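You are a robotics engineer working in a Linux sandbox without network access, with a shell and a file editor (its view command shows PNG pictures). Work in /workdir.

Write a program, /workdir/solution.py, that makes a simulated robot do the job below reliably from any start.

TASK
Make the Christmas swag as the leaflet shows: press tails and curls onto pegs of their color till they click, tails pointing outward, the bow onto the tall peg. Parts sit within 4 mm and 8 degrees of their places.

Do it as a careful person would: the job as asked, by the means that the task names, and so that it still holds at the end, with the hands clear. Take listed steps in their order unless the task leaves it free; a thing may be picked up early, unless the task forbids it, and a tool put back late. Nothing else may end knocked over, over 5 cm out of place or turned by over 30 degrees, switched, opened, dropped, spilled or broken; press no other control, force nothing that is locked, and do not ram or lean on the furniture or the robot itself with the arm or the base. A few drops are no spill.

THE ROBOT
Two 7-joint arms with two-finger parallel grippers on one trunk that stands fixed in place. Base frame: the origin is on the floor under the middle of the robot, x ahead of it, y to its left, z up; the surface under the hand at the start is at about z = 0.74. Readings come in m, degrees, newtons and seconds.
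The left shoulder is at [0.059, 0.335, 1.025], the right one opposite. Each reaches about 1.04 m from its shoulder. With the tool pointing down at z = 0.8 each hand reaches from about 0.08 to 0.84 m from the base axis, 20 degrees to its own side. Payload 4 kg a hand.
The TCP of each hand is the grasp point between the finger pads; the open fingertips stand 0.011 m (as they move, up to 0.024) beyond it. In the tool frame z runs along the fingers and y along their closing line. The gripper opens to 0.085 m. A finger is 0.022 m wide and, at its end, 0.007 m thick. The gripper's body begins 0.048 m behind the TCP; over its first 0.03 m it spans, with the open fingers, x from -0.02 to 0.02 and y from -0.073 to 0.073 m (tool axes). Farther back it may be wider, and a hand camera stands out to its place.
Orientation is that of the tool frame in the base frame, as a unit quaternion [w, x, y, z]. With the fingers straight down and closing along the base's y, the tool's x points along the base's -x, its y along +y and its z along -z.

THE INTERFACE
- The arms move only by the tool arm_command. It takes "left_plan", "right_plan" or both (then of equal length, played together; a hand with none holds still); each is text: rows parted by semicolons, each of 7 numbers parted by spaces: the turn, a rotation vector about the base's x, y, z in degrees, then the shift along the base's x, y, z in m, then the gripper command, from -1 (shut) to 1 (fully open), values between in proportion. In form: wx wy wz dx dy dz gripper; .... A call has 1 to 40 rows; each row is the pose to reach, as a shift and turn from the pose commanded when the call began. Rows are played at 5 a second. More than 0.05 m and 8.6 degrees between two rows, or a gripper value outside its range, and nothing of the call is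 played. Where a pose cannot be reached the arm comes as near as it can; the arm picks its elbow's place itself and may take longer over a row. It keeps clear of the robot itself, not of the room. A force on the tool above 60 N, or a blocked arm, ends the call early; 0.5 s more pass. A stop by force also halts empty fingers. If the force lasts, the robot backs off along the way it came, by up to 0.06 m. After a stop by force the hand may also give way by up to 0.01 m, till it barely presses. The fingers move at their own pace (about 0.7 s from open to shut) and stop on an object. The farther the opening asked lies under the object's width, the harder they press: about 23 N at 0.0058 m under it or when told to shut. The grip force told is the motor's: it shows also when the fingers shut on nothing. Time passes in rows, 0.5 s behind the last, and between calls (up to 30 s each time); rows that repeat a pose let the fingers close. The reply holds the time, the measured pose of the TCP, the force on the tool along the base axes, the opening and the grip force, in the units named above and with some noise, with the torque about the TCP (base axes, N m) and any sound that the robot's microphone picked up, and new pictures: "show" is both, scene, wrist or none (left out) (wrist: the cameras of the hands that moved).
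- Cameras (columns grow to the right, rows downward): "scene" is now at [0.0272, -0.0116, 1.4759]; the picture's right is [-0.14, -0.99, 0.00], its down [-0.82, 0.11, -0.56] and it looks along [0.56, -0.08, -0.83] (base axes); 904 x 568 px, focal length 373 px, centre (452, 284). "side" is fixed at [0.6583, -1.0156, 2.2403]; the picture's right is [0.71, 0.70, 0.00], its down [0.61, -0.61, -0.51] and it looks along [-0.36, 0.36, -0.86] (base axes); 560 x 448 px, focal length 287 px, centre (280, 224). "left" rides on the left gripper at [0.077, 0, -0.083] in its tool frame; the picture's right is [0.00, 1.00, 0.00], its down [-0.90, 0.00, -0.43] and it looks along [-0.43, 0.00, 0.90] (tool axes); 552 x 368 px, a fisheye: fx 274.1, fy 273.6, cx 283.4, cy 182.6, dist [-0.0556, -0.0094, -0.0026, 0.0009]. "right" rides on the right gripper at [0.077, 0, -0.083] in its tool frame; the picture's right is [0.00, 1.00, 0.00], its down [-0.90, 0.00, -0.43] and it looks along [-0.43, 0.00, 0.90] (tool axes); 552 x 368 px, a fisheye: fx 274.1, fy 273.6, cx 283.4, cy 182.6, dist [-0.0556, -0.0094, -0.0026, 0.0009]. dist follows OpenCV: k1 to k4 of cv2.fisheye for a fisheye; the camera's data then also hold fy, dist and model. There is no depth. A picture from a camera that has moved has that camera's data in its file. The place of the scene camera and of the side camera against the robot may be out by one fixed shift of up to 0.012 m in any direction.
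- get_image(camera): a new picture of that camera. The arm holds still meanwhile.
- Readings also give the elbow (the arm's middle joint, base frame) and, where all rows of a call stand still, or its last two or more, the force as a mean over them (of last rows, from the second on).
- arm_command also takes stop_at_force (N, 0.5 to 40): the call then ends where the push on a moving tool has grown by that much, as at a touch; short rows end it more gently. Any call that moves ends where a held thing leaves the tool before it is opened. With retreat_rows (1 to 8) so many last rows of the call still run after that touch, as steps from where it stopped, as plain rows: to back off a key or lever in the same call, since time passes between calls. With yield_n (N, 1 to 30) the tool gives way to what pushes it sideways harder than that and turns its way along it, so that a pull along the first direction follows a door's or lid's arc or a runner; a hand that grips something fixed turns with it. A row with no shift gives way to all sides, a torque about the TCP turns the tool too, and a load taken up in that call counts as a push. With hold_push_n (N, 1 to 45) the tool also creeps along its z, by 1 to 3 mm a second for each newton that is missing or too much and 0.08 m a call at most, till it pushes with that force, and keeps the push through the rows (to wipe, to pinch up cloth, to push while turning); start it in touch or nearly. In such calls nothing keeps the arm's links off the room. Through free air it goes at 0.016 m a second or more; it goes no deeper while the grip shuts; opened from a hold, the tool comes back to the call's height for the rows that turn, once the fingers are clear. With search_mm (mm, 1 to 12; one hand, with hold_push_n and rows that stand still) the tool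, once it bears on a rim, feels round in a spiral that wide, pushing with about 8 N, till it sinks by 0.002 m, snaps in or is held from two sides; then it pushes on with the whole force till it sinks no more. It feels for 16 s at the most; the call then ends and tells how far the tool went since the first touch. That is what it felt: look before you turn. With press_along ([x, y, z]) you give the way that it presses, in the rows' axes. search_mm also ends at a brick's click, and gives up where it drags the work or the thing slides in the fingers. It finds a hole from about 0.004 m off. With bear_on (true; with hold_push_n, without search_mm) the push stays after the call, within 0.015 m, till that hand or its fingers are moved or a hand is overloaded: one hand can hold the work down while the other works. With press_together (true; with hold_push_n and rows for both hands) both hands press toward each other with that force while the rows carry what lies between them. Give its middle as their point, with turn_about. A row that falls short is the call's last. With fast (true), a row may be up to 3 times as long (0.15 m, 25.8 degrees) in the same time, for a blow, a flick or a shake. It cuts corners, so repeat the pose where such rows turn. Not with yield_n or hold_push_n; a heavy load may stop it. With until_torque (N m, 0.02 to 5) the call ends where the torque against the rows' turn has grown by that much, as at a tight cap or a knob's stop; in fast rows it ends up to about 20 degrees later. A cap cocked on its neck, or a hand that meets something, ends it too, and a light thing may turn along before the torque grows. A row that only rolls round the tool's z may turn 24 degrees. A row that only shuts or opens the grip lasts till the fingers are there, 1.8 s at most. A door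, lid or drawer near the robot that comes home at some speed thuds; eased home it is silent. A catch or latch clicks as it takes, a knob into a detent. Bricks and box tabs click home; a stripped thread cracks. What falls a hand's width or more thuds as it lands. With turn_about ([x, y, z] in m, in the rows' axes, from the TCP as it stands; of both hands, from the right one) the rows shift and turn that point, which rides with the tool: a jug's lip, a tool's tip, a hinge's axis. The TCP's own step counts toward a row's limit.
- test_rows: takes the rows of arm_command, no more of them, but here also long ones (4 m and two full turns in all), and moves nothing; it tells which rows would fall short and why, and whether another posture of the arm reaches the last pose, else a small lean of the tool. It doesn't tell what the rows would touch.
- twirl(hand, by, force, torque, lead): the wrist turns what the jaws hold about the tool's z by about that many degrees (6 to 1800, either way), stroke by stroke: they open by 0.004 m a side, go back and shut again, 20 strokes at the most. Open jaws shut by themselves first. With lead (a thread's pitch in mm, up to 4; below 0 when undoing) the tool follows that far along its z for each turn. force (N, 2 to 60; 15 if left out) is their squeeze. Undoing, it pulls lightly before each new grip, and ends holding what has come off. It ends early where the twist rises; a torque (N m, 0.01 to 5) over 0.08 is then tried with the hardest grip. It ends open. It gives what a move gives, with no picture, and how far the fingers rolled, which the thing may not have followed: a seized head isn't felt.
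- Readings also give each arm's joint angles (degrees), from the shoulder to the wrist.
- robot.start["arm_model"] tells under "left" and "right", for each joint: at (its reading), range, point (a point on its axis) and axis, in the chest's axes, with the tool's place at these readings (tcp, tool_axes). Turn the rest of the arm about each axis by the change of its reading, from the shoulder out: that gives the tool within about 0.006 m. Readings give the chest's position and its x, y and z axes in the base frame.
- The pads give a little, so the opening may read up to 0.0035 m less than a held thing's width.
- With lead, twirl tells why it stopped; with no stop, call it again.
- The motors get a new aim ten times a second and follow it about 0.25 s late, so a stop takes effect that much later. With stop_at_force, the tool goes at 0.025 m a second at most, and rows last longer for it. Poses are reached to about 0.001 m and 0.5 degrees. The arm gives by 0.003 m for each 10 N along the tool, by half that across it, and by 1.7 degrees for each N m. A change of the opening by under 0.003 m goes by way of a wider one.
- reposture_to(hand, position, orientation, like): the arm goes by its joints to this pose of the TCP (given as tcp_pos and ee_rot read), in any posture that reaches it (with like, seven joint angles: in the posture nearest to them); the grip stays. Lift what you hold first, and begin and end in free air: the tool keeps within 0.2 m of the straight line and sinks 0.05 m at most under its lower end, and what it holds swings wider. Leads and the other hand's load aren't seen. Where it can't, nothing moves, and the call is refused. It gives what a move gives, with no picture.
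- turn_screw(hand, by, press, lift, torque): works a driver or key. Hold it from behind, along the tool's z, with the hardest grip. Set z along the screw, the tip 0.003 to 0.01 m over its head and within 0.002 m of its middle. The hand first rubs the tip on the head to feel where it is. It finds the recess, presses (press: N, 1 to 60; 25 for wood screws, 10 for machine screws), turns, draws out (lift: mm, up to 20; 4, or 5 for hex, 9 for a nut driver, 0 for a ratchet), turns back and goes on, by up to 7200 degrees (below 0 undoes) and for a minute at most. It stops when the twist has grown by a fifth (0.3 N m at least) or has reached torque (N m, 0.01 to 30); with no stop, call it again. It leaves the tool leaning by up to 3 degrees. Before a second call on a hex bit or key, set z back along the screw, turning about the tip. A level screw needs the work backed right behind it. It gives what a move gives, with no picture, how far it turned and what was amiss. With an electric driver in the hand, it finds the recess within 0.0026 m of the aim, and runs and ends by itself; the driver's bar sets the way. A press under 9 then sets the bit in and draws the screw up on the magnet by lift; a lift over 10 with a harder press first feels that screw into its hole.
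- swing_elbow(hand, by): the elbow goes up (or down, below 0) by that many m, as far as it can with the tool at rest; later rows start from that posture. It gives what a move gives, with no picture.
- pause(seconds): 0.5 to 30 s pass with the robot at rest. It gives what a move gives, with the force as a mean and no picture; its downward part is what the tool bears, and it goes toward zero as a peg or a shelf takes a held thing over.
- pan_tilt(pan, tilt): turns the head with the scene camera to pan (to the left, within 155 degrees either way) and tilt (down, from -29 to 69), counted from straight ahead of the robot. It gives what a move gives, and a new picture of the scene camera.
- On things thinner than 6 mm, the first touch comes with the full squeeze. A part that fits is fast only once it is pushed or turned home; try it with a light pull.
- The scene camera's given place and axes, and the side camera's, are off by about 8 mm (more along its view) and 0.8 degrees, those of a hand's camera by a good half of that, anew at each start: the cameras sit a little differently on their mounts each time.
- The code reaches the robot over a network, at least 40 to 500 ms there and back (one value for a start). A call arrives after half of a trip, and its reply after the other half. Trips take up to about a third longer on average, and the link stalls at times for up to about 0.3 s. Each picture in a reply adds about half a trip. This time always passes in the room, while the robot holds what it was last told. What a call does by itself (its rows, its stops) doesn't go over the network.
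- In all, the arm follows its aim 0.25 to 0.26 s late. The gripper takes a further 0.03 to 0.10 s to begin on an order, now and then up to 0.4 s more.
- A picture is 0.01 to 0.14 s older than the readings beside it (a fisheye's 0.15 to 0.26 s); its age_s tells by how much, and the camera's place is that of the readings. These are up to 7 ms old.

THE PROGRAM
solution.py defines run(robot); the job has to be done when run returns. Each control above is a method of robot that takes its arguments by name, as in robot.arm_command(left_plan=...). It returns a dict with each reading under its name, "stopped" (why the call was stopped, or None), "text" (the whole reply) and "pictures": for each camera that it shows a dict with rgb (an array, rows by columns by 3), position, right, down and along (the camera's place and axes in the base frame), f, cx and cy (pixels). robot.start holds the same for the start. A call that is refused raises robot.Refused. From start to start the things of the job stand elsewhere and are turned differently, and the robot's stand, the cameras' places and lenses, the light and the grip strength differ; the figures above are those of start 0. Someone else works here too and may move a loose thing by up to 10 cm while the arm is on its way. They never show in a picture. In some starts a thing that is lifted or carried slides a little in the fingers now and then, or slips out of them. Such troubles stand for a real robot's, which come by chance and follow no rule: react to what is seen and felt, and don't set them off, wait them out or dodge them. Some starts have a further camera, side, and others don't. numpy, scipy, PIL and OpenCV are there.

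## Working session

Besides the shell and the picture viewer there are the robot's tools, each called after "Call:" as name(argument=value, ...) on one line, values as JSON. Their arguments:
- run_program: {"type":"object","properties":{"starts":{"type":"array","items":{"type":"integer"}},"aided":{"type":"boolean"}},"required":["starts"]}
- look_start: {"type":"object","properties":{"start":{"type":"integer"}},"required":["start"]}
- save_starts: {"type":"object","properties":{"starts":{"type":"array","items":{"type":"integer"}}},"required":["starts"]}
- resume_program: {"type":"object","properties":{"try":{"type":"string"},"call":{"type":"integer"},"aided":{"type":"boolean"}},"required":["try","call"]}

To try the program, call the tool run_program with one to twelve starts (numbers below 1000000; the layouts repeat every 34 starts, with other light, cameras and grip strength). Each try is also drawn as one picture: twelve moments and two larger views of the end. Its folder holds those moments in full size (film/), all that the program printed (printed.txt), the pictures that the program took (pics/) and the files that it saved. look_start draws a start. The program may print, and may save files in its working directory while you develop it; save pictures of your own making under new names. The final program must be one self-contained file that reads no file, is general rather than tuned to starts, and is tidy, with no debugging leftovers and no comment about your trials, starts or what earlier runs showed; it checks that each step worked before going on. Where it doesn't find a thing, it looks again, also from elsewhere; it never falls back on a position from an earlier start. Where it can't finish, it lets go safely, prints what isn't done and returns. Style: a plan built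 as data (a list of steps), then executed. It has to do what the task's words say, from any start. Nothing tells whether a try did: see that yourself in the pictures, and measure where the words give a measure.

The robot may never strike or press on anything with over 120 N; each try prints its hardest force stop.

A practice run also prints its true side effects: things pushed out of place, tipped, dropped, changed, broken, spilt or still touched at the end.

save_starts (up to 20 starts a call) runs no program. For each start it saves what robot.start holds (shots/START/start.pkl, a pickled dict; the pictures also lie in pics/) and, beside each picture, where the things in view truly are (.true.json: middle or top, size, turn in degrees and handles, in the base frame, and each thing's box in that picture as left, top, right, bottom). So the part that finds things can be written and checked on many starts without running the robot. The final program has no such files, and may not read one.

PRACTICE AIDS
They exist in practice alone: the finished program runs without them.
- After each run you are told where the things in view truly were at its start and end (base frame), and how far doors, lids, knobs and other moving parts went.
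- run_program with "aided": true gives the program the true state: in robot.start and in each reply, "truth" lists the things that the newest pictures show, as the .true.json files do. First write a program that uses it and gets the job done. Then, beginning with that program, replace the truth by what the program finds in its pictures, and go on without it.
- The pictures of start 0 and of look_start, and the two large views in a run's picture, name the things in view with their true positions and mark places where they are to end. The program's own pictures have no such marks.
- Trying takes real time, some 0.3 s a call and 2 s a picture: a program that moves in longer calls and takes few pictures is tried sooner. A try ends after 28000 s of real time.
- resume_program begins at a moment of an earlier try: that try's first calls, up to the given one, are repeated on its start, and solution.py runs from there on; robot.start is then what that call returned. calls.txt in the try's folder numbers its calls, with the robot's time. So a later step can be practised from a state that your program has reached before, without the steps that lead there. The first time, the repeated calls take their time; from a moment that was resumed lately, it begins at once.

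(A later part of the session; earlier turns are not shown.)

```bash
cd /workdir && cat src/p3_arms.py
```

```text
# ---------------------------------------------------------------- the arms

DOWN = turn(y=180)
UPPER_ARM, FOREARM, WRIST, LINK_RADIUS = 0.421, 0.314, 0.31, 0.06
WIDEST = 0.085
PARKED_JOINTS = [0, 15, 0, 60, 0, 55, 0]


class Setback(Exception):
    """Something did not go as planned; the text says what."""


def poses_of(stances):
    """A stance is x, y, z, yaw, lean and roll. At zero angles the fingers point down."""
    stances = np.atleast_2d(stances)
    poses = np.tile(np.eye(4), (len(stances), 1, 1))
    poses[:, :3, :3] = Rotation.from_euler("ZYX", stances[:, 3:], degrees=True).as_matrix()
    poses[:, :3, 3] = stances[:, :3]
    return poses @ DOWN


def stances_of(poses):
    poses = np.reshape(poses, (-1, 4, 4)) @ DOWN
    angles = (np.arctan2(poses[:, 1, 0], poses[:, 0, 0]), np.arcsin(np.clip(-poses[:, 2, 0], -1, 1)),
              np.arctan2(poses[:, 2, 1], poses[:, 2, 2]))
    return np.c_[poses[:, :3, 3], np.degrees(angles).T]


def line_through(stances, stride=0.04, swing=7.0):
    """Evenly spaced stances from the first one, which is left out, through all the others."""
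    pieces = []
    for start, end in zip(stances, stances[1:]):
        count = max(np.linalg.norm((end - start)[:3]) / stride, np.linalg.norm((end - start)[3:]) / swing, 1)
        pieces.append(np.linspace(start, end, int(np.ceil(count)) + 1)[1:])
    return np.concatenate(pieces)


class Arm:
    """One arm: where it is, what it can reach and how it is moved."""

    def __init__(self, robot, name):
        self.robot, self.name = robot, name
        self.side = 1 if name == "left" else -1
        self.shoulder = np.add(robot.start["chest position"], robot.start["arm_model"][name]["point"][1])
        self.read(robot.start)
        self.camera = np.linalg.inv(self.tool) @ View(robot.start["pictures"][name]).given
        self.mount = np.eye(4)
        self.asked, self.heard, self.hold = self.opening, "", None
        self.park = np.array([0.7, self.side * 0.38, 1.3, self.side * 180, 50, 0])
        self.spoilt = np.empty((0, 6))

    def read(self, reply, yaw=None):
        """Take in a reply. The hand's yaw is counted nearest to yaw, else as the last joint suggests."""
        w, x, y, z = reply[self.name + "_ee_rot"]
        self.tool = shift(*reply[self.name + "_tcp_pos"])
        self.tool[:3, :3] = Rotation.from_quat([x, y, z, w]).as_matrix()
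        self.opening, self.joints = reply[self.name + "_grip_width"], reply[self.name + "_joint angles"]
        self.elbow = np.array(reply[self.name + "_elbow"])
        self.aim, self.stance = self.tool, stances_of(self.tool)[0]
        if yaw is None:
            yaw = self.stance[3] + self.side * (180 - self.joints[6] - self.twists(self.stance)[0])
        self.stance[3] = yaw + wrapped(self.stance[3] - yaw)

    # What the arm can do.

    def wrists(self, stances):
        poses = poses_of(stances)
        return poses[:, :3, 3] - WRIST * poses[:, :3, 2] - self.shoulder

    def twists(self, stances):
        """How far the hand is turned against the arm; 180 degrees is the middle of its range."""
        wrists = self.wrists(stances)
        return self.side * (np.atleast_2d(stances)[:, 3] - np.degrees(np.arctan2(wrists[:, 1], wrists[:, 0])))

    def in_range(self, stances):
        """The same stances with their yaw counted within the wrist's range."""
        stances = np.array(stances, float, ndmin=2)
        stances[:, 3] += self.side * 360 * np.ceil((5 - self.twists(stances)) / 360)
        return stances

    def elbows(self, stances, swivel):
        """The elbow from the shoulder, when it is swung outward from its highest place by swivel degrees."""
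        wrists = self.wrists(stances)
        reach = np.linalg.norm(wrists, axis=1, keepdims=True)
        along = wrists / reach
        outward = unit(self.side * np.cross([0, 0, 1], along))
        near = (UPPER_ARM ** 2 - FOREARM ** 2 + reach ** 2) / (2 * reach)
        swivel = np.radians(swivel).reshape(-1, 1)
        across = self.side * np.cross(along, outward) * np.cos(swivel) + outward * np.sin(swivel)
        return along * near + across * np.sqrt(np.maximum(UPPER_ARM ** 2 - near ** 2, 0))

    def widest_elbows(self, stances):
        """The arm swings its elbow outward as the hand twists toward the low end of its range."""
        return self.shoulder + self.elbows(stances, np.interp(self.twists(stances), [20, 240], [50, 5]))

    def strain(self, stances, wall):
        """A cost for each stance, infinite where the arm cannot take it or its elbow might meet the wall.

        The elbow has to stay ahead of the shoulder: an upper arm that passes the upright winds up the shoulder.
        Likewise a hand that stands in line with the forearm, or above that line, tends to wind up the wrist.
        """
        wrists, twists, lean = self.wrists(stances), self.twists(stances), np.atleast_2d(stances)[:, 4]
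        reach = np.linalg.norm(wrists, axis=1)
        elbows = self.elbows(stances, 0)
        fingers = poses_of(stances)[:, :3, 2]
        bend = angle_between(wrists - elbows, fingers)
        droop = (np.cross(unit(wrists - elbows), fingers) * unit(np.cross([0, 0, 1], wrists))).sum(1)
        ahead = (elbows[:, :2] * unit(wrists[:, :2])).sum(1)
        across = np.linalg.norm((wrists + (0, 2 * self.shoulder[1], 0))[:, :2], axis=1)
        cost = (np.interp(twists, [0, 40, 100, 260, 320, 365], [6, 1, 0, 0, 0.5, 5])
                + np.interp(reach, [0.25, 0.29, 0.7, 0.727], [1.5, 0, 0, 1])
                + np.interp(ahead, [0.05, 0.11], [1.5, 0])
                + np.interp(droop, [-0.6, 0, 0.35], [3, 2, 0])
                + np.interp(lean, [-60, -20, 0, 20, 60], [8, 1.2, 0, 0.6, 4]))
        possible = ((reach > 0.252) & (reach < 0.727) & (bend < 110) & (ahead > 0.05) & (across > 0.26)
                    & (abs(twists - 183) < 182) & (abs(lean) < 66)
                    & (self.widest_elbows(stances)[:, 1] < wall - LINK_RADIUS - 0.015))
        return np.where(possible, cost, np.inf)

    @property
    def wound_up(self):
        """Whether the joints have left the posture that all this reckons with."""
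        return abs(self.joints[4]) > 95 or self.joints[1] < -5 or abs(self.joints[6]) > 165

    # Moving it.

    def play(self, stances, **options):
        """Play stances as the rows of one call. True if they ran to their end, False at a touch."""
        poses = poses_of(stances)
        turns = Rotation.from_matrix(poses[:, :3, :3] @ self.aim[:3, :3].T).as_rotvec(degrees=True)
        rows = np.c_[turns, poses[:, :3, 3] - self.aim[:3, 3], np.full(len(poses), 2 * self.asked / WIDEST - 1)]
        plan = "; ".join(" ".join(f"{value:.5f}" for value in row) for row in rows)
        self.reply = self.robot.arm_command(**{self.name + "_plan": plan}, **options)
        self.read(self.reply, (stances[0][3] + stances[-1][3]) / 2)
        self.heard += str(self.reply.get("heard", ""))
        stopped = self.reply["stopped"]
        if self.hold and ("left the tool" in str(stopped) or self.opening < 0.5 * self.hold.width):
            lost, self.hold = self.hold, None
            raise Setback(f"the {lost.name} slipped out of the fingers")
        if stopped and "as much as was asked" not in stopped:
            raise Setback(stopped)
        short = re.search(r"out of reach\D*(\d+)", self.reply["text"])
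        if short and not stopped:
            self.aim = poses[min(int(short[1]), len(poses)) - 1]
            raise Setback(f"the {self.name} arm fell short")
        return not stopped

    def follow(self, stances, wary=False):
        """Play any number of stances. If wary, leave off and return False once the arm has wound up."""
        for first in range(0, len(stances), 12):
            if wary and self.wound_up:
                return False
            self.play(stances[first:first + 12])
        return True

    def straight(self, pose, stride=0.02, touch=None):
        """Go straight to a pose near by; with touch, only until the push has grown by that many N."""
        goal = stances_of(pose)[0]
        goal[3] = self.stance[3] + wrapped(goal[3] - self.stance[3])
        stances = line_through([self.stance, goal], stride)
        if touch is None:
            return self.follow(stances)
        return all(self.play(stances[first:first + 36], stop_at_force=touch) for first in range(0, len(stances), 36))

    def fingers(self, opening):
        self.asked = min(opening, WIDEST)
        self.play([self.stance] * 4)

    def hidden(self):
        return [box_points(box, 0.01) for box in hand_boxes(self.opening)]

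    def outlook(self):
        """The hand's camera in tool axes, with the hand and its load masked."""
        view = View(self.robot.start["pictures"][self.name])
        view.pose = self.camera @ self.mount
        return view.without(self.hidden() + ([self.hold.bulk] if self.hold else []))

    def picture(self):
        self.play([self.stance] * 2, show="wrist")
        view = View(self.reply["pictures"][self.name])
        view.tool = view.given @ np.linalg.inv(self.camera)
        view.hidden = [carry(view.tool, points) for points in self.hidden()]
        return view

    def raise_elbow(self):
        """Bring the elbow back up if it has drifted farther out than the plans allow for."""
        if self.side * (self.elbow - self.widest_elbows(self.stance)[0])[1] > 0.02:
            self.read(self.robot.swing_elbow(hand=self.name, by=0.1), self.stance[3])

    def unwind(self):
        """Go by the joints to the easy posture in which the arm waits, high over its side of the table."""
        with suppress(Setback):
            self.straight(shift(*np.subtract((0.5, self.side * 0.28, 1.08), self.stance[:3])) @ self.tool, 0.04)
        pose = poses_of(self.park)[0]
        x, y, z, w = Rotation.from_matrix(pose[:3, :3]).as_quat().tolist()
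        self.read(self.robot.reposture_to(hand=self.name, position=pose[:3, 3].tolist(),
                                          orientation=[w, x, y, z], like=PARKED_JOINTS))
```

```bash
cd /workdir && sed -n 1,270p src/p4_world.py
```

```text
# ---------------------------------------------------------------- parts and ways to grip them

# A grip's pose is that of the tool in the part's axes.
Grip = namedtuple("Grip", "pose width cost")
Kind = namedtuple("Kind", [
    "bulk", "middle", "radius",
    "spread",    # how much wider than the part the fingers open
    "turns",     # the turns about its axis with which it may sit on a peg
    "least",     # the lowest score at which it counts as seen
    "grips",
    "rests",     # the attitudes in which it lies on a bare table, upright first
    "tumbles",   # attitudes in which it may lean on other things
    "rightings"  # tilts from which it falls upright when it is let go
])


def tail_grips():
    """Across the socket's tube, with the pads just short of the ribbon: from above, or from behind and below.

    A yaw of 180 puts the hand's camera on the ribbon's side, from where it sees the tail slide.
    """
    above = [Grip(shift(0.003, 0, 0.028) @ turn(y=lean) @ shift(-0.011, 0, 0.005 + 0.00026 * max(0, -lean))
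                  @ turn(z=yaw) @ DOWN, 0.016, (180 - yaw) / 45 + max(0, lean) / 40)
             for lean in range(-40, 41, 10) for yaw in (0, 180)]
    below = [Grip(shift(z=0.012) @ turn(y=lean) @ shift(z=0.0145) @ turn(z=yaw) @ DOWN, 0.016, 1.0)
             for lean in (*range(-210, -120, 15), *range(-120, -89, 5)) for yaw in (0, 180)]
    return above + below


def curl_grips():
    """Round the rolls: at their top, or at their middle from the side. Between other curls, with the fingertips."""
    full = [Grip(shift(z=np.interp(abs(lean), [0, 45, 75], [0.072, 0.06, 0.052])) @ turn(z=yaw) @ turn(y=lean)
                 @ shift(z=np.interp(abs(lean), [15, 75], [0, 0.006])) @ DOWN, 0.052, abs(wrapped(yaw, 90)) / 150)
            for lean in range(-120, 121, 15) for yaw in range(0, 360, 15)]
    return full + [Grip(shift(z=0.083) @ turn(z=yaw) @ DOWN, 0.052, 1.5) for yaw in range(0, 360, 15)]


def bow_grips():
    """By the topmost loop, along it or across it."""
    return [Grip(shift(z=0.083) @ turn(z=yaw) @ turn(y=lean) @ shift(z=0.015 + 0.00015 * abs(lean)) @ DOWN,
                 0.022 if yaw % 180 else 0.030, 0.5 if yaw % 180 else 0.0)
            for lean in range(-40, 41, 10) for yaw in range(0, 360, 90)]


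def touches():
    """Ways to hold the tips of the shut fingers just over the origin."""
    return [Grip(shift(z=0.008 + (abs(lean) + abs(roll)) / 6000) @ turn(z=yaw) @ turn(y=lean) @ turn(x=roll)
                 @ shift(z=0.024) @ DOWN, 0.0, 0.0)
            for yaw in range(0, 360, 30) for lean in range(-45, 46, 15) for roll in (0, 15, -15, 30, -30)]


def tipped(tilts, sides):
    return [turn(y=angle) @ turn(z=side) for angle in tilts for side in sides]


TAIL = Kind(TAIL_BULK, (0.043, 0, 0.02), 0.062, 0.024, (0,), 0.6, tail_grips(),
            [np.eye(4), turn(y=169)], tipped((40, 90, 135), range(0, 360, 45)), (0, 40, 50, 58))
CURL = Kind(CURL_BULK, (0, 0, 0.045), 0.03, 0.014, (0, 90, 180, 270), 0.55, curl_grips(),
            [np.eye(4), turn(y=90)], tipped((30, 60, 90, 120, 150, 180), (0, 45, 135)), (0,))
BOW = Kind(BOW_BULK, (0, 0, 0.05), 0.077, 0.022, (0,), 0.6, bow_grips(),
           [np.eye(4)], tipped((25, 50), range(0, 360, 45)), (0,))
KINDS = {"dotted tail": TAIL, "striped tail": TAIL, "jute curl": CURL, "red curl": CURL, "bow": BOW}
TOUCHES = touches()


def laid(kind, attitude):
    """The pose in which a part, turned so, touches the level of the origin and has its middle above it."""
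    return shift(*-carry(attitude, kind.middle)[:2], -carry(attitude, kind.bulk)[:, 2].min()) @ attitude


@dataclass(eq=False)
class Part:
    """A loose part; slant and score belong to the picture that gave its pose."""
    name: str
    pose: np.ndarray
    slant: float = 90.0
    score: float = 0.0

    @property
    def kind(self):
        return KINDS[self.name]

    @property
    def middle(self):
        return carry(self.pose, self.kind.middle)

    @property
    def bulk(self):
        return carry(self.pose, self.kind.bulk)

    @property
    def top(self):
        """A level pose on the part, over its middle."""
        bulk = self.bulk
        return shift(*self.middle[:2], bulk[np.hypot(*(bulk - self.middle)[:, :2].T) < 0.02, 2].max())

    @property
    def sure(self):
        return self.score > self.kind.least + 0.15

    def overlaps(self, other):
        return np.linalg.norm((self.middle - other.middle)[:2]) < 0.6 * (self.kind.radius + other.kind.radius)

    def coincides(self, other):
        return np.linalg.norm(self.middle - other.middle) < 0.025


@dataclass
class Hold:
    """A part in the fingers: its pose in tool axes and how it looked when it was gripped."""
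    name: str
    pose: np.ndarray
    width: float
    imprint: list = None

    @property
    def bulk(self):
        return carry(self.pose, KINDS[self.name].bulk[::7])

    def learn(self, view):
        """Take the first look at the part in the fingers, whose pads have centred and aligned its axis.

        Where the part's look says too little about how it sits, later pictures are compared with this one.
        """
        axis = self.pose[:3, 2]
        self.pose = turn(*np.degrees(np.cross(axis, unit(axis * (1, 0, 1))))) @ self.pose
        self.pose[1, 3] = 0
        kind, pose = KINDS[self.name], view.tool @ self.pose
        if kind is BOW or kind is TAIL and self.pose[0, 0] > 0.5 and self.pose[2, 2] < -0.5:
            self.follow(view)
        else:
            self.imprint = [Template(self.name, pose, view, blur, margin=0.0).as_seen(pose) for blur in (0.003, 0.0009)]

    def follow(self, view):
        """Find how the part sits in the fingers by now. False if it cannot be made out."""
        pose = self.pose
        for stage, blur in enumerate((0.004, 0.002, 0.0009)):
            if self.imprint:
                template = self.imprint[stage > 0]
                template.view = view
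            else:
                template = Template(self.name, view.tool @ pose, view, blur, margin=0.0)
            slid = in_fingers(pose)
            pose = slid(align([template], lambda values: view.tool @ slid(values), [1, 1, 0.3, 0.3]))
        before, after = template.scores(view.tool @ np.array([self.pose, pose]))[0]
        if after > max(0.45, before + 0.02):
            self.pose = pose
        return max(before, after) > 0.45


@lru_cache(None)
def hand_bulk(opening):
    return np.concatenate([box_points(box, 0.005) for box in hand_boxes(opening)]
                          + [box_points(box, 0.011) for box in WRIST_BOXES])


class Terrain:
    """The height of all that stands on or by the table, widened by each of a few margins."""
    CELL, CORNER, SHAPE = 0.002, np.array([-0.1, -1.1]), np.array([650, 1100])
    MARGINS = np.array([0.002, 0.004, 0.008, 0.014, 0.024])

    def __init__(self, points, table):
        self.heights = np.full(self.SHAPE, TABLE_Z, np.float32)
        np.maximum.at(self.heights.ravel(), self.cells(points), np.float32(points[:, 2]))
        self.wall = table[1, 1] + WALL_GAP
        back, left = np.unravel_index(self.cells(table[1] + WALL_GAP - 0.008), self.SHAPE)
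        self.heights[back:], self.heights[:, left:] = 2, 2
        layers = [self.heights]
        for size in 2 * np.int32(np.round(np.diff(self.MARGINS, prepend=0) / self.CELL)) + 1:
            layers.append(cv2.dilate(layers[-1], cv2.getStructuringElement(cv2.MORPH_ELLIPSE, (size, size))))
        self.widened = [layer.ravel() for layer in layers[1:]]

    def cells(self, points):
        rows, columns = (np.int32((points[..., k] - self.CORNER[k]) / self.CELL).clip(0, self.SHAPE[k] - 1)
                         for k in (0, 1))
        return rows * self.SHAPE[1] + columns

    def room(self, poses, bulk, above=0.004):
        """For each pose, the widest margin that the bulk keeps to all sides while it stays above everything."""
        points = np.transpose(np.float32(poses[:, :3, :3]) @ np.float32(bulk.T) + np.float32(poses[:, :3, 3:]),
                              (0, 2, 1))
        cells, floors = self.cells(points), points[..., 2] - above
        close = np.nonzero(self.widened[-1][cells] >= floors)
        room = np.full(len(poses), self.MARGINS[-1])
        for narrower, layer in zip([*self.MARGINS[-2::-1], 0], self.widened[::-1]):
            room[close[0][layer[cells[close]] >= floors[close]]] = narrower
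        return room

    def hides(self, eye, points):
        along = points[:, None] + np.linspace(0.03, 0.7, 30)[:, None] * (eye - points)[:, None]
        return (self.heights.ravel()[self.cells(along)] > along[..., 2] + 0.012).any(1)


# ---------------------------------------------------------------- what is where

def gap_between(points, others):
    """How near two clouds of points come to each other, seen from above."""
    return cKDTree(others[:, :2]).query(points[:, :2])[0].min()


class Scene:
    """The table, the leaflet, the frame with its filled pegs and the loose parts, as last seen."""

    def __init__(self, table, leaflet, frame):
        self.table, self.leaflet, self.frame = table, leaflet, frame
        self.filled, self.loose, self.bare_frame = (), [], look_of((), 0.0025)
        self.finders = [Finder(name, laid(kind, rest)) for name, kind in KINDS.items() for rest in kind.rests]

    def seat(self, peg):
        return self.frame @ seat_of(peg)

    def part_on(self, peg):
        return Part(PART_FOR[peg.colour], self.seat(peg))

    def seated(self):
        return [self.part_on(peg) for peg in self.filled]

    def free_pegs(self):
        return [peg for peg in PEGS if peg not in self.filled]

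    def fill(self, peg):
        self.filled += (peg,)
        self.loose = [part for part in self.loose if self.peg_for(part)]

    def peg_for(self, part):
        return next((peg for peg in self.free_pegs() if PART_FOR[peg.colour] == part.name), None)

    def terrain(self, *without):
        """All obstacles but the given parts and pegs."""
        bulks = [carry(self.leaflet, LEAFLET_BULK), carry(self.frame, FRAME_BULK)]
        bulks += [part.bulk for part in self.loose + self.seated() if part not in without]
        bulks += [carry(self.seat(peg), PIN_BULK) for peg in self.free_pegs() if peg not in without]
        return Terrain(np.concatenate(bulks), self.table)

    def on_frame(self, part):
        """Whether the part's lowest points are over the frame."""
        low = part.bulk[part.bulk[:, 2] < part.bulk[:, 2].min() + 0.004]
        return gap_between(low, carry(self.frame, FRAME_BULK[::5])) < 0.003

    def stands_free(self, part):
        return part.sure and tilt(part.pose) < 1 and abs(part.pose[2, 3] - TABLE_Z) < 0.001 and not self.on_frame(part)

    def blockers(self, peg):
        """The loose parts that lie on the frame or leave no room for the peg's part and the fingers."""
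        seat = self.part_on(peg)
        return [part for part in self.loose if self.on_frame(part) or gap_between(part.bulk[::9], seat.bulk[::9]) < 0.008
                or gap_between(part.bulk[::9], seat.pose[None, :3, 3]) < 0.045]

    def crowding(self, least):
        """How far the frame has to come toward the robot till the parts on it keep this far from the leaflet."""
        terrain, ways = Terrain(carry(self.leaflet, LEAFLET_BULK), self.table), span(0, 0.12, 0.003)
        bulk = np.concatenate([self.part_on(peg).bulk[::9] for peg in self.free_pegs()])
        return ways[np.argmax(terrain.room(np.array([shift(-way) for way in ways]), bulk) >= least)]

    def slides(self, part, terrain):
        """Shifts along which a part can slide over the table, those that end with the most room round it first."""
        covered = terrain.heights > max(TABLE_Z, part.bulk[:, 2].min()) + 0.003
        room = cv2.distanceTransform(np.uint8(~covered), cv2.DIST_L2, 5).ravel() * terrain.CELL
        bulk, options = part.bulk[::20], []
        for angle, length in grid(range(0, 360, 20), [0.04, 0.07]):
            way = length * turn(z=angle)[:3, 0]
            path = room[terrain.cells(bulk + np.linspace(0, way, 8)[:, None])]
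            end = (part.middle + way)[:2]
            if ((path == 0).sum(1).max() <= (path[0] == 0).sum() + 3
                    and (end > self.table[0] + 0.06).all() and (end < self.table[1] - 0.06).all()):
                options.append((np.minimum(path[-1], 0.09).mean(), shift(*way)))
        return [slide for _, slide in sorted(options, key=lambda option: -option[0])]

    def free_spots(self, kind, terrain):
        """Places on the table with room for a part and clear of all seats, the roomiest first."""
```

```bash
cd /workdir && sed -n 270,540p src/p4_world.py
```

```text
        """Places on the table with room for a part and clear of all seats, the roomiest first."""
        free = np.zeros(terrain.SHAPE, np.uint8)
        rows, columns = np.unravel_index(terrain.cells(self.table), terrain.SHAPE)
        free[rows[0]:rows[1], columns[0]:columns[1]] = 1
        free[terrain.heights > TABLE_Z + 0.002] = 0
        for peg in self.free_pegs():
            seat = self.part_on(peg)
            free.ravel()[terrain.cells(np.concatenate([seat.bulk, carry(seat.pose, PEG_ROOM)]))] = 0
        room, spots = cv2.distanceTransform(free, cv2.DIST_L2, 5) * terrain.CELL, []
        while len(spots) < 20 and room.max() > kind.radius + 0.015:
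            cell = np.unravel_index(room.argmax(), room.shape)
            spots.append(shift(*terrain.CORNER + np.multiply(cell, terrain.CELL), TABLE_Z))
            cv2.circle(room, (int(cell[1]), int(cell[0])), 45, 0, -1)
        return spots

    def learn_frame(self, views):
        """Take the colours of the bare frame from pictures of it."""
        flat = frame_outline(0.0025, 0.012)
        own = np.c_[flat, np.full(len(flat), 0.005)]
        points, colours = carry(self.frame, own), []
        for view in views:
            pixels = view.project(points)
            poor = ~view.seen(pixels) | (view.slant(points) > 55)
            colours.append(np.ma.array(view.lookup(view.rgb, pixels), mask=np.repeat(poor, 3)))
        self.bare_frame = np.c_[own, np.ma.median(np.ma.stack(colours), 0).filled(0.7)]

    def backed(self, view, parts=()):
        """The view, with the leaflet masked, against the frame, the parts that it bears and the given loose ones."""
        view = view.without([carry(self.leaflet, tile) for tile in LEAFLET_TILES])
        looks = [placed(look_of(part.name, 0.0025), part.pose) for part in [*self.seated(), *parts]]
        return view.against(np.concatenate([placed(self.bare_frame, self.frame), *looks]), self.table)

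    @staticmethod
    def sighting(name, pose, views, blurs=(0.004, 0.002), free=False):
        pose, score, share = settle(name, pose, views, blurs, free=free)
        part = Part(name, pose, score=score if share > 0.6 else 0.0)
        part.slant = views[0].slant(part.middle)
        return part

    @staticmethod
    def in_view(part, view):
        return view.slant(part.middle) < 40 and view.seen(view.project(part.bulk[::50])).mean() > 0.85

    def observe(self, view):
        """Bring the list of loose parts up to date with one picture."""
        backed = self.backed(view)
        checked = [part for part in self.loose if self.in_view(part, backed)]
        for part in checked:
            seen = self.sighting(part.name, part.pose, [backed])
            if seen.score < part.kind.least - 0.15:
                self.loose.remove(part)
            elif seen.slant <= part.slant or apart(seen.pose, part.pose) > 0.008 or not seen.sure:
                part.pose, part.slant, part.score = seen.pose, seen.slant, seen.score
        sure = [part for part in checked if part.sure and part in self.loose]
        backed, needed = self.backed(view, sure), {PART_FOR[peg.colour] for peg in self.free_pegs()}
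        sightings = [self.sighting(finder.name, pose, [backed]) for finder in self.finders if finder.name in needed
                     for pose in finder.candidates(backed, view.eye, self.table, 0.35)[:6]
                     if self.in_view(Part(finder.name, pose), backed)]
        for seen in sorted(sightings, key=lambda part: -part.score):
            self.enter(seen, sure)

    def enter(self, seen, apart_from, allowance=0.0):
        """Put a sighting in the place of what was known there, if it is better; it may touch the parts named."""
        rivals = [part for part in self.loose if part.coincides(seen) or part.overlaps(seen) and part not in apart_from]
        if (seen.score > max([seen.kind.least - allowance] + [part.score for part in rivals])
                and not any(seen.coincides(part) for part in self.seated())):
            self.loose = [part for part in self.loose if part not in rivals] + [seen]

    def oddities(self, view, least):
        """The places in view whose colour nothing known explains, the oddest first."""
        backed, offsets = self.backed(view, self.loose), span(-0.2, 0.2, 0.005)
        places = grid(view.eye[0] + offsets, view.eye[1] + offsets, [TABLE_Z + 0.025]).reshape(len(offsets), -1, 3)
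        pixels, blur = view.project(places), 0.008 * view.focal[0] / (view.eye[2] - TABLE_Z)
        shown, odd = (view.lookup(one.feature_image(blur), pixels) * (0.5, 1, 1) for one in (view, backed))
        odd = np.linalg.norm(odd, axis=-1) - ODD * np.linalg.norm(shown - odd, axis=-1)
        odd *= backed.seen(pixels) & (view.slant(places) < 33)
        peaks = (odd == ndimage.maximum_filter(odd, 21)) & (odd > least)
        return list(places[peaks][np.argsort(-odd[peaks])])

    def identify(self, names, point, views):
        """Enter the part near point that explains the views best, however it lies. The first view is from above."""
        known = [part for part in self.loose if part.sure]
        views = [self.backed(view, known) for view in views]
        resting, guesses = [], []
        for name in names:
            kind = KINDS[name]
            for index, attitude in enumerate(kind.rests + kind.tumbles):
                poses = Finder(name, laid(kind, attitude), size=80).candidates(views[0], point, self.table, 0.2)
                for pose in [pose for pose in poses if np.hypot(*(Part(name, pose).middle - point)[:2]) < 0.075][:2]:
                    if index < len(kind.rests):
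                        resting.append(self.sighting(name, pose, views))
                    sight = views[0].eye - Part(name, pose).middle
                    raised = np.array([shift(*sight * height / sight[2]) @ pose for height in span(0, 0.08, 0.01)])
                    scores = sum(Template(name, raised[3], view, 0.005).scores(raised)[0] for view in views)
                    guesses.append((scores.max(), name, raised[scores.argmax()]))
        leaning = [self.sighting(name, pose, views, (0.005, 0.003, 0.002), free=True)
                   for _, name, pose in sorted(guesses, key=lambda guess: -guess[0])[:6]]
        resting = [part for part in resting if not self.on_frame(part)]
        if leaning:
            self.enter(max(resting + leaning, key=lambda part: part.score + 0.04 * (part in resting)), known, 0.1)

    def named(self, name):
        return [part for part in self.loose if part.name == name]

    def successor(self, part):
        """The loose part of the same name that is now where this one was, or None."""
        near = [other for other in self.named(part.name) if apart(shift(*other.middle), shift(*part.middle)) < 0.05]
        return min(near, key=lambda other: np.linalg.norm(other.middle - part.middle), default=None)

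    def shortage(self):
        """The names of the parts that are still needed but not known."""
        needed = Counter(PART_FOR[peg.colour] for peg in self.free_pegs())
        return needed - Counter(part.name for part in self.loose)

    def pegs_in(self, view):
        """The pegs that this view should show, bare or by a tail's cap, and where it does (None if it does not)."""
        terrain, rim = self.terrain(*PEGS), lathe([(0.014, DISC_Z), (0.014, DISC_Z + 0.001)], 0.006)
        places = {}
        for peg in PEGS:
            capped = peg in self.filled and self.part_on(peg).kind is TAIL
            if capped or peg not in self.filled and peg.colour != "tall":
                pose = self.frame @ shift(peg.x, peg.y) @ turn(z=peg.heading)
                outline = carry(pose, rim + (0, 0, 0.034 * capped))
                if (view.slant(pose[:3, 3]) < 48 and view.seen(view.project(outline)).all()
                        and not terrain.hides(view.eye, outline).any()):
                    places[peg] = locate_peg(view, peg.colour + " cap" * capped, pose)
        return places

    def follow_frame(self, view, focus):
        """Fit the frame to the pegs in view, the bare ones near the focus peg (if any) above all.

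        True if the pegs are about where they were, False if not, None if too few are in view to tell.
        """
        places = self.pegs_in(view)
        seen = {peg: place for peg, place in places.items() if place is not None}
        if focus not in seen and len(seen) < 2 and len(places) < 3:
            return None
        if len(seen) < 0.5 * len(places):
            return False
        own, moved = np.array([(peg.x, peg.y, 0) for peg in seen]), on_table(self.frame)
        doubt = np.array([[0.0004 + 0.0006 * (peg in self.filled)
                           + 0.003 * (np.hypot(peg.x - focus.x, peg.y - focus.y) if focus else 0.2)] for peg in seen])

        def misfit(values):
            return np.r_[((carry(moved(values), own) - list(seen.values())) / doubt).ravel(), values[2]]

        self.frame = moved(least_squares(misfit, np.zeros(3), loss="soft_l1").x)
        return True


# ---------------------------------------------------------------- planning

CARRY_Z = TABLE_Z + 0.115
RELEASE = 0.007
ODD = 0.5
Transfer = namedtuple("Transfer", "cost arm grip goal")
NO_TRANSFER = Transfer(np.inf, None, None, None)


def cost_of(transfer):
    return transfer.cost


def load_of(arm):
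    """The hand and what it holds, as points in tool axes."""
    hand = hand_bulk(round(max(arm.opening, arm.asked), 3))
    return hand if arm.hold is None else np.concatenate([hand, arm.hold.bulk])


def lifted(stances, load):
    """The stances, raised as far as it takes to bring the load over all parts."""
    stances = np.array(stances, float, ndmin=2)
    stances[:, 2] += np.maximum(0, CARRY_Z - stances[:, 2] - (poses_of(stances)[:, 2, :3] @ load.T).min(1))
    return stances


class Access:
    """What it costs an arm to take each of the grips on a part at one pose: to let go, or with a spread to pick up.

    The room round the hand is costly to check, so it is added to a grip's cost only on demand.
    """

    def __init__(self, arm, grips, pose, terrain, spread=None, surcharge=0.0):
        self.arm, self.grips, self.pose, self.terrain = arm, grips, pose, terrain
        self.hands = pose @ np.array([grip.pose for grip in grips])
        self.widths = np.array([grip.width + (spread or RELEASE) for grip in grips])
        stances = arm.in_range(stances_of(self.hands))
        self.yaws, self.checked = stances[:, 3], np.zeros(len(grips), bool)
        self.costs = (surcharge + np.maximum(*(arm.strain(stances + (0, 0, z, 0, 0, 0), terrain.wall) for z in (0, 0.12)))
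                      + np.where(abs(stances[:, 5]) > 40, np.inf, abs(stances[:, 5]) / 30)
                      + 3 * (abs(stances[:, None] - arm.spoilt) < (0.01, 0.01, 0.01, 20, 8, 8)).all(2).sum(1))
        if spread:
            self.costs += [grip.cost for grip in grips]

    def check(self, indices):
        indices = indices[~self.checked[indices] & np.isfinite(self.costs[indices])]
        for width in set(self.widths[indices]):
            some = indices[self.widths[indices] == width]
            room = self.terrain.room(self.hands[some], hand_bulk(width))
            self.costs[some] += np.where(room > 0, np.interp(room, self.terrain.MARGINS, [4, 2, 0.8, 0.3, 0]), np.inf)
        self.checked[indices] = True
        return self


def best_transfer(picks, goals):
    """The cheapest way in which one arm, with one grip, serves one of the picks and one of the goals."""
    best = NO_TRANSFER
    for pick in picks:
        for goal in [goal for goal in goals if goal.arm is pick.arm]:
            while True:
                totals = pick.costs + goal.costs + abs(pick.yaws - goal.yaws) / 400
                order = np.argsort(totals)[:12]
                order = order[totals[order] < best.cost]
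                if not len(order):
                    break
                if pick.checked[order[0]] and goal.checked[order[0]]:
                    best = Transfer(totals[order[0]], pick.arm, pick.grips[order[0]], goal.pose)
                    break
                pick.check(order)
                goal.check(order)
    return best


def find_route(arm, goal, terrain):
    """Stances that lead from where the arm is to goal, over everything: straight if may be, else by a hub."""
    load = load_of(arm)
    start, end = lifted([arm.stance, goal], load)
    ways = [[start, end]]
    for x, y in grid([0.38, 0.48, 0.58], arm.side * span(-0.1, 0.5, 0.1)):
        first, middle, last = lifted([(x, y, 0.9, yaw, 0, 0) for yaw in np.linspace(start[3], end[3], 3)], load)
        ways += [[start, middle, end], [start, first, last, end]]
    least = min(0.014, *terrain.room(poses_of([start, end]), load, 0.012))
    for route in sorted((lifted(line_through(way), load) for way in ways), key=len):
        if (np.isfinite(arm.strain(route[:-1], terrain.wall)).all()
                and terrain.room(poses_of(route), load, 0.012).min() >= least):
            return line_through([arm.stance, start, *route, goal], 0.049, 8.0)
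    raise Setback(f"no free way for the {arm.name} hand")


def find_viewpoint(arm, point, radius, terrain, near, height=0.24, slant=0, bearing=None):
    """A stance like near from which the hand's camera sees a ball of this radius at about this slant and bearing."""
    load, outlook = load_of(arm), arm.outlook()
    offsets = span(-0.18, 0.18, 0.03)
    choices = grid(point[0] + offsets, point[1] + offsets, [TABLE_Z + height],
                   near[3] + np.array([0, 25, -25, 60, -60, 120, -120, 180]), [near[4], 0, 13, 26, 40], [0])
    choices[:, :3] -= poses_of(choices)[:, :3, :3] @ arm.camera[:3, 3]
    choices = arm.in_range(choices)
    costs = arm.strain(choices, terrain.wall) / 2 + abs(choices - near)[:, 3:5].sum(1) / 80
    choices, costs = lifted(choices[np.isfinite(costs)], load[::5]), costs[np.isfinite(costs)]
    poses = poses_of(choices)
    lines = point - (poses @ arm.camera)[:, :3, 3]
    pixels = outlook.project(((point - poses[:, :3, 3])[:, None] @ poses[:, :3, :3])[:, 0])
    leeway = outlook.lookup(cv2.distanceTransform(np.uint8(outlook.clear), cv2.DIST_L2, 5), pixels)
    costs += np.maximum(0, outlook.focal[0] * radius / np.linalg.norm(lines, axis=1) + 14 - leeway) / 6
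    if bearing is None:
        costs += abs(angle_between(lines, np.array([0, 0, -1])) - slant) / 8
    else:
        costs += angle_between(lines, -(turn(z=bearing) @ turn(y=slant))[:3, 2]) / 6
    for index in np.argsort(costs)[:400]:
        if np.isfinite(arm.strain(choices[index], terrain.wall)[0]) and terrain.room(poses[[index]], load, 0.012) >= 0.014:
            return choices[index]
    raise Setback(f"no viewpoint for the {arm.name} hand")
```

```bash
cd /workdir && cat src/p5_job.py
```

```text
# ---------------------------------------------------------------- the job

# The looks from which a hand's camera is calibrated: place along the frame, twist of the hand, slant.
CALIBRATION_LOOKS = [(0.11, 120, 0), (-0.11, 120, 0), (0, 180, 35), (0, 240, 0), (0, 300, 35)]
# Where a part is tried, in m from where its peg was seen, until it clicks.
PECKS = [(0, 0)] + [(radius * np.cos(angle), radius * np.sin(angle)) for radius, count in ((0.0028, 6), (0.0055, 12))
                    for angle in np.linspace(0, 2 * np.pi, count, endpoint=False)]


class Job:
    def __init__(self, robot):
        self.robot = robot
        self.left, self.right = self.arms = Arm(robot, "left"), Arm(robot, "right")
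        self.scene, self.active, self.lost_at, self.trouble = None, self.left, None, None

    # Moving and looking.

    def other(self, arm):
        return self.right if arm is self.left else self.left

    def park(self, arm):
        if np.linalg.norm(arm.stance[:3] - arm.park[:3]) > 0.02:
            arm.follow(find_route(arm, arm.park, self.scene.terrain()))

    def travel(self, arm, stance):
        """Take a hand to a stance; the other arm makes room first."""
        self.park(self.other(arm))
        self.active = arm
        if arm is self.left:
            arm.raise_elbow()
        arm.follow(find_route(arm, arm.in_range(stance)[0], self.scene.terrain()))

    def hover(self, arm, pose):
        self.travel(arm, lifted(stances_of(pose), load_of(arm)))

    def rise(self, arm):
        arm.follow(line_through([arm.stance, *lifted(arm.stance, load_of(arm))], 0.025))

    def picture(self, arm):
        return arm.picture().mounted(arm.mount, self.scene.table)

    def look_at(self, arm, point, radius, near=None, **options):
        near = self.twisted(arm, point, 180) if near is None else near
        self.travel(arm, find_viewpoint(arm, np.array(point), radius, self.scene.terrain(), near, **options))
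        return self.picture(arm)

    def twisted(self, arm, point, twist):
        """The upright stance over a point with the hand twisted by so much."""
        stance = np.array([*point[:2], CARRY_Z, 0, 0, 0])
        stance[3] = arm.side * (twist - arm.twists(stance)[0])
        return stance

    # Getting to know the scene.

    def unwind(self, arm):
        arm.fingers(WIDEST)
        arm.unwind()

    def overview(self, pan):
        view = View(self.robot.pan_tilt(pan=pan, tilt=55)["pictures"]["scene"])
        return view.mounted(np.eye(4), self.scene.table if self.scene else np.array([[0.3, -0.5], [0.8, 0.5]]))

    def find_scene(self):
        for pan in (0, 15, -15):
            view = self.overview(pan)
            table = find_table([view], (0.05, 0.45), (-0.95, -0.45))
            view.mounted(np.eye(4), table)
            (leaflet, leaflet_score), (frame, frame_score) = find_leaflet(view, table), find_frame(view, (), table)
            if min(leaflet_score, frame_score) > 0.5:
                self.scene = Scene(table, leaflet, frame)
                return
        raise Setback("the frame and the leaflet are not to be seen")

    def calibrate(self, arm):
        """Find how the hand's camera sits on its mount, from the pegs as several looks show them."""
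        scene, views = self.scene, []
        for along, twist, slant in CALIBRATION_LOOKS:
            point = carry(scene.frame, (along, 0, DISC_Z))
            views.append(self.look_at(arm, point, 0.07, self.twisted(arm, point, twist), slant=slant))
        for first in (True, False):
            sights = []
            for view in views:
                if first:
                    scene.frame = settle((), scene.frame, [view], (0.008, 0.004))[0]
                sights += [(view, (peg.x, peg.y, DISC_Z), view.project(place + (0, 0, DISC_Z)))
                           for peg, place in scene.pegs_in(view).items() if place is not None and peg.colour != "tall"]
            if len(sights) < 20:
                raise Setback("too few pegs in sight")
            arm.mount, scene.frame, error = fit_mount(sights, scene.frame)
            for view in views:
                view.mounted(arm.mount, scene.table)
        if error > 0.7:
            raise Setback("the looks at the frame disagree")
        scene.learn_frame(views)

    def measure_table(self):
        """Place the table's edges exactly, with the right hand's camera."""
        scene, (front, right) = self.scene, self.scene.table[0]
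        view = self.look_at(self.right, (front + 0.1, right + 0.12, TABLE_Z), 0.12, height=0.36)
        scene.table = find_table([view], (front - 0.04, front + 0.04), (right - 0.06, right + 0.06))
        scene.observe(view)

    # Keeping track of the frame and the loose parts.

    def check_frame(self, arm, view, focus=None):
        """Follow the frame in a picture. True if it is there, False if not, None if the picture cannot tell."""
        scene, before = self.scene, self.scene.frame
        view = view.without(arm.hold.bulk) if arm.hold else view
        found = scene.follow_frame(view, focus)
        if found is False:
            scene.frame = settle(scene.filled, before, [view], (0.012, 0.008, 0.004))[0]
            found = bool(scene.follow_frame(view, focus))
            scene.frame = scene.frame if found else before
        return found

    def seek_frame(self):
        """Find the frame anew with the head's camera, in case it has been moved."""
        scene = self.scene
        self.park(self.active)
        frame, score = find_frame(self.overview(0), scene.filled, scene.table)
        if score > 0.4 and max(apart(frame @ shift(x), scene.frame @ shift(x)) for x in (-0.2, 0.2)) > 0.025:
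            scene.frame = frame
            scene.loose = [part for part in scene.loose if not any(part.overlaps(other) for other in scene.seated())]

    def sight_peg(self, arm, peg):
        """Go and look at a free peg, and seek the frame if the peg is not where it was."""
        scene, before, near = self.scene, self.scene.seat(peg), arm.stance
        for slant in (0, 15, 25):
            view = self.look_at(arm, carry(scene.frame, (peg.x, peg.y, DISC_Z)), 0.02, near, slant=slant)
            if self.check_frame(arm, view, peg):
                if apart(before, scene.seat(peg)) > 0.015:
                    raise Setback("the frame has been moved")
                return
            self.seek_frame()
        self.lost_at = before[:3, 3]
        raise Setback(f"the {peg.colour} peg is not to be seen")

    def digest(self, arm, view):
        if self.check_frame(arm, view) is False:
            self.seek_frame()
        self.scene.observe(view)

    def identify(self, arm, names, point):
        """Look at a place from above and from three sides to find which part lies there, and how."""
        views = [self.look_at(arm, point, 0.07, height=0.27)]
        self.check_frame(arm, views[0])
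        views += [self.look_at(arm, point, 0.07, arm.stance, slant=22, bearing=bearing) for bearing in (60, 180, 300)]
        self.scene.identify(names, point, views)

    def arm_for(self, point):
        return self.active if point[1] * self.active.side > -0.1 else self.other(self.active)

    def search(self, point, height, oddity):
        """Look down on a place, and more closely at what is odder there than given, while parts are missing."""
        scene, arm = self.scene, self.arm_for(point)
        view = self.look_at(arm, (*point[:2], TABLE_Z), 0.12, height=height)
        self.digest(arm, view)
        for place in scene.oddities(view, oddity)[:2]:
            if scene.shortage():
                self.identify(arm, list(scene.shortage()), place)

    def take_stock(self):
        """Look over the table, first where something was lost, until all parts still needed are known."""
        scene = self.scene
        if self.lost_at is not None:
            place, self.lost_at = self.lost_at, None
            self.search(place, 0.34, 0.08)
        for columns, height, oddity in ((6, 0.34, np.inf), (7, 0.27, 0.12)):
            points = list(grid(np.linspace(*scene.table[:, 0] + (0.13, -0.13), 3),
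                               np.linspace(*scene.table[:, 1] + (0.12, -0.12), columns)))
            point = self.active.tool[:2, 3]
            while points and scene.shortage():
                point = points.pop(np.argmin([np.linalg.norm(other - point) + 0.3 * (self.arm_for(other) is not self.active)
                                              for other in points]))
                self.search(point, height, oddity)

    def examine(self, part, transfer):
        """Look at a part afresh, with the hand that will probably fetch it. Returns it as now seen."""
        scene, arm, radius = self.scene, transfer.arm or self.arm_for(part.middle), part.kind.radius
        near = arm.in_range(stances_of(part.pose @ transfer.grip.pose))[0] if transfer.arm else None
        view = self.look_at(arm, part.middle, radius, near, height=max(0.24, 4 * radius))
        scene.loose.remove(part)
        self.digest(arm, view)
        seen = scene.successor(part)
        if seen and scene.stands_free(seen):
            view = scene.backed(view, [other for other in scene.loose if other is not seen])
            if seen.kind is CURL:
                turns = [seen.pose @ turn(z=angle) for angle in range(0, 180, 15)]
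                seen.pose = max(turns, key=lambda pose: Template(seen.name, pose, view, 0.003).scores(pose[None])[0][0])
            seen.pose = settle(seen.name, seen.pose, [view], (0.002, 0.0012))[0]
        elif seen or scene.shortage()[part.name]:
            scene.loose = [other for other in scene.loose if other is not seen]
            self.identify(arm, [part.name], (seen or part).middle)
            seen = scene.successor(seen or part)
        if not seen:
            self.lost_at = part.middle
            raise Setback(f"the {part.name} is no longer where it was")
        return seen

    # Choosing what to do.

    def picks(self, part, terrain):
        return [Access(arm, part.kind.grips, part.pose, terrain, part.kind.spread, 0.5 * (arm is not self.active))
                for arm in self.arms]

    def seats(self, peg):
        """The ways in which the arms can hold a part as it sits on the peg."""
        kind, terrain = self.scene.part_on(peg).kind, self.scene.terrain(peg)
        skewed = np.where([grip.skew for grip in kind.grips], np.inf, 0)
        return [Access(arm, kind.grips, self.scene.seat(peg) @ turn(z=angle), terrain, surcharge=skewed)
                for arm in self.arms for angle in kind.turns]

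    def stopover(self, part, terrain, spots, rest, onward):
        """The best transfer of a part to lie in this rest at one of the spots. Onward prices the way on from there."""
        kind, picks, best = part.kind, self.picks(part, terrain), NO_TRANSFER
        usable = [pick.arm for pick in picks if np.isfinite(pick.check(np.arange(len(kind.grips))).costs).any()]
        tilts = kind.rightings if tilt(part.pose) - tilt(rest) > 60 else (0,)
        releases = {angle: laid(kind, turn(y=angle) @ rest) for angle in tilts}
        for place in [spot @ turn(z=angle) for spot in spots for angle in range(0, 360, 45)]:
            first = best_transfer(picks, [Access(arm, kind.grips, place @ pose, terrain, surcharge=4 + angle / 12)
                                          for arm in usable for angle, pose in releases.items()])
            if first.cost < best.cost:
                total = first.cost + onward(Part(part.name, place @ releases[0]))
                best = first._replace(cost=total) if total < best.cost else best
            if best.cost < 9:
                break
        return best

    def choose(self, part, peg):
        """The next transfer of a part, and whether it leads to the peg.

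        A part that cannot go there at once is put upright on a free spot; one that cannot be put upright
        from where it lies is first laid somewhere better.
        """
        scene, kind, fits = self.scene, part.kind, part.name == PART_FOR[peg.colour]
        terrain, seats = scene.terrain(part), self.seats(peg if fits else scene.peg_for(part))
        spots = scene.free_spots(kind, terrain)

        def to_peg(part):
            return best_transfer(self.picks(part, terrain), seats)

        def upright(part, spots):
            return self.stopover(part, terrain, spots, kind.rests[0], lambda there: min(to_peg(there).cost, 12))

        ready = fits and scene.stands_free(part) and part not in scene.blockers(peg)
        best = direct = to_peg(part) if ready else NO_TRANSFER
        if best.cost > 8:
            best = min(best, upright(part, spots), key=cost_of)
        for rest in kind.rests[1:] if best.cost > 28 else ():
            best = min(best, self.stopover(part, terrain, spots[:8], rest,
                                           lambda there: upright(there, [shift(*there.middle[:2], TABLE_Z)]).cost),
                       key=cost_of)
        if best is NO_TRANSFER:
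            raise Setback(f"no way to fetch the {part.name}")
        return best, best is direct

    def next_part(self, peg):
        """The part to handle next for this peg, with its likely transfer: what is in the way, else the easiest."""
        scene, name = self.scene, PART_FOR[peg.colour]
        if self.lost_at is not None or not scene.named(name):
            self.take_stock()
        if scene.blockers(peg):
            return max(scene.blockers(peg), key=lambda part: part.middle[2]), NO_TRANSFER
        if not scene.named(name):
            raise Setback(f"no {name} is to be found")
        seats = self.seats(peg)
        options = [(part, best_transfer(self.picks(part, scene.terrain(part)), seats) if tilt(part.pose) < 20
                    else NO_TRANSFER) for part in scene.named(name)]
        return min(options, key=lambda option: option[1].cost)

    # Handling a part.

    def pick_up(self, part, transfer):
        scene, arm, grip = self.scene, transfer.arm, transfer.grip
        arm.asked = grip.width + part.kind.spread
        goal = part.pose @ approach(grip)
        self.hover(arm, goal)
        arm.straight(shift(z=0.04) @ goal)
        pose, score, share = settle(part.name, part.pose, [scene.backed(self.picture(arm))], (0.002,))
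        if share > 0.5 and (score < 0.25 or scene.stands_free(part) and (score < 0.4 or apart(pose, part.pose) > 0.007)):
            raise Setback(f"the {part.name} has been moved")
        arm.spoilt = np.vstack([arm.spoilt, arm.in_range(stances_of(goal))])
        if not arm.straight(goal, 0.005, touch=6):
            raise Setback(f"the fingers met something by the {part.name}")
        arm.fingers(0)
        if abs(arm.opening - grip.width) > 0.004 + abs(grip.skew) / 3000:
            raise Setback(f"the fingers did not close on the {part.name} as they should")
        view = self.picture(arm)
        scene.loose.remove(part)
        arm.spoilt = arm.spoilt[:-1]
        arm.hold = Hold(part.name, np.linalg.inv(view.tool) @ part.pose, arm.opening)
        arm.hold.learn(view)
        arm.straight(shift(z=0.02) @ arm.tool, 0.01)

    def let_go(self, arm):
        hold, arm.hold = arm.hold, None
        arm.fingers(hold.width + RELEASE)
        arm.straight(shift(z=0.035) @ arm.tool, 0.01)

    def set_down(self, arm, goal):
        hold = arm.hold
        self.hover(arm, goal @ np.linalg.inv(hold.pose))
        hold.follow(self.picture(arm))
        goal = goal @ np.linalg.inv(hold.pose)
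        arm.straight(shift(z=0.025) @ goal)
        arm.straight(shift(z=-0.012) @ goal, 0.002, touch=2.5)
        self.scene.loose.append(Part(hold.name, arm.tool @ hold.pose))
        self.let_go(arm)

    def press_on(self, arm, peg, seat):
        """Press the held part onto the peg, feeling round for the pin, until it clicks."""
        scene, hold = self.scene, arm.hold
        place, gripped = np.linalg.inv(scene.frame) @ seat, hold.pose

        def goal():
            return scene.frame @ place @ np.linalg.inv(hold.pose)

        def look():
            view = self.picture(arm)
            if not hold.follow(view) or angle_between(hold.pose[:3, 2], gripped[:3, 2]) > 18:
                raise Setback(f"the {hold.name} sits badly in the fingers")
            return self.check_frame(arm, view, peg)

        self.hover(arm, goal())
        if not look():
            self.sight_peg(arm, peg)
            self.hover(arm, goal())
        if not arm.straight(shift(z=PIN_LENGTH + 0.02) @ goal(), 0.005, touch=5):
            self.lost_at = seat[:3, 3]
            raise Setback(f"the {hold.name} met something above its peg")
        arm.heard = ""
        try:
            for dx, dy in PECKS:
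                look()
                aim = shift(dx, dy) @ goal()
                arm.straight(shift(z=PIN_LENGTH + 0.005) @ aim, 0.005, touch=6)
                arm.straight(shift(z=-0.005) @ aim, 0.002, touch=5)
                if "snap" not in arm.heard and arm.tool[2, 3] < aim[2, 3] + 0.6 * PIN_LENGTH:
                    arm.straight(shift(z=-0.008) @ arm.tool, 0.002, touch=15)
                if "snap" in arm.heard:
                    return
                arm.straight(shift(z=max(0.0, aim[2, 3] + PIN_LENGTH - arm.tool[2, 3]) + 0.006) @ arm.tool, 0.006)
        finally:
            if "snap" in arm.heard:
                scene.fill(peg)
                if arm.hold:
                    self.let_go(arm)
        self.lost_at = seat[:3, 3]
        raise Setback(f"the {hold.name} did not click")

    def mount(self, peg):
        """Handle one part after another until one has clicked onto the peg."""
        scene = self.scene
        for _ in range(8):
            if peg in scene.filled:
                return
            part = self.examine(*self.next_part(peg))
            transfer, direct = self.choose(part, peg)
            self.pick_up(part, transfer)
            if direct:
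                self.press_on(transfer.arm, peg, transfer.goal)
            else:
                self.set_down(transfer.arm, transfer.goal)
        if peg not in scene.filled:
            raise Setback("no part comes to a place from which it can be mounted")

    def regroup(self):
        """After a setback: get the hand out from between the parts, and put down what it holds."""
        arm = self.active
        if arm.hold is None and arm.asked == 0:
            self.lost_at = arm.tool[:3, 3]
            arm.fingers(arm.opening + 0.012)
        try:
            self.rise(arm)
        except Setback:
            arm.unwind()
        if arm.hold:
            kind, terrain = KINDS[arm.hold.name], self.scene.terrain()
            held = [Grip(np.linalg.inv(arm.hold.pose), arm.hold.width, 0)]
            releases = [laid(kind, rest) for rest in kind.rests + tipped(kind.rightings[1:], [0])]
            goals = [Access(arm, held, spot @ turn(z=angle) @ release, terrain,
                            surcharge=3 * apart(spot, arm.tool) + tilt(release) / 12).check(np.arange(1))
                     for spot in self.scene.free_spots(kind, terrain) for angle in range(0, 360, 45) for release in releases]
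            self.set_down(arm, min(goals, key=lambda goal: goal.costs[0]).pose)

    def withdraw(self):
        self.park(self.active)

    def carry_out(self, step):
        """Try a step until it works, a few times at most. Returns what was wrong in the end, or None."""
        for _ in range(step.tries):
            try:
                if self.trouble and self.scene:
                    self.regroup()
                self.trouble = None
                step.action(*step.arguments)
                break
            except (Setback, self.robot.Refused) as setback:
                self.trouble = str(setback)
                print(f"{step.what}: {self.trouble}")
        return self.trouble


Step = namedtuple("Step", "what action arguments tries vital")


def plan_for(job):
    """The steps of the job; the parts go on in the leaflet's order."""
    return [
        *[Step(f"raise the {arm.name} hand", job.unwind, (arm,), 2, True) for arm in job.arms],
        Step("find the table, the leaflet and the frame", job.find_scene, (), 2, True),
        *[Step(f"calibrate the {arm.name} camera", job.calibrate, (arm,), 3, True) for arm in job.arms],
        Step("measure the table", job.measure_table, (), 2, False),
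        Step("find the parts", job.take_stock, (), 3, False),
        *[Step(f"press a {PART_FOR[peg.colour]} onto the {peg.colour} peg at {peg.x:+.3f}, {peg.y:+.3f}",
               job.mount, (peg,), 6, False) for peg in PEGS],
        Step("clear the hands", job.withdraw, (), 2, False),
    ]


def run(robot):
    job = Job(robot)
    undone = []
    for step in plan_for(job):
        trouble = job.carry_out(step)
        if trouble:
            undone.append(f"{step.what} ({trouble})")
            if step.vital:
                break
    print("Not done: " + "; ".join(undone) if undone else "All parts clicked onto their pegs.")
```

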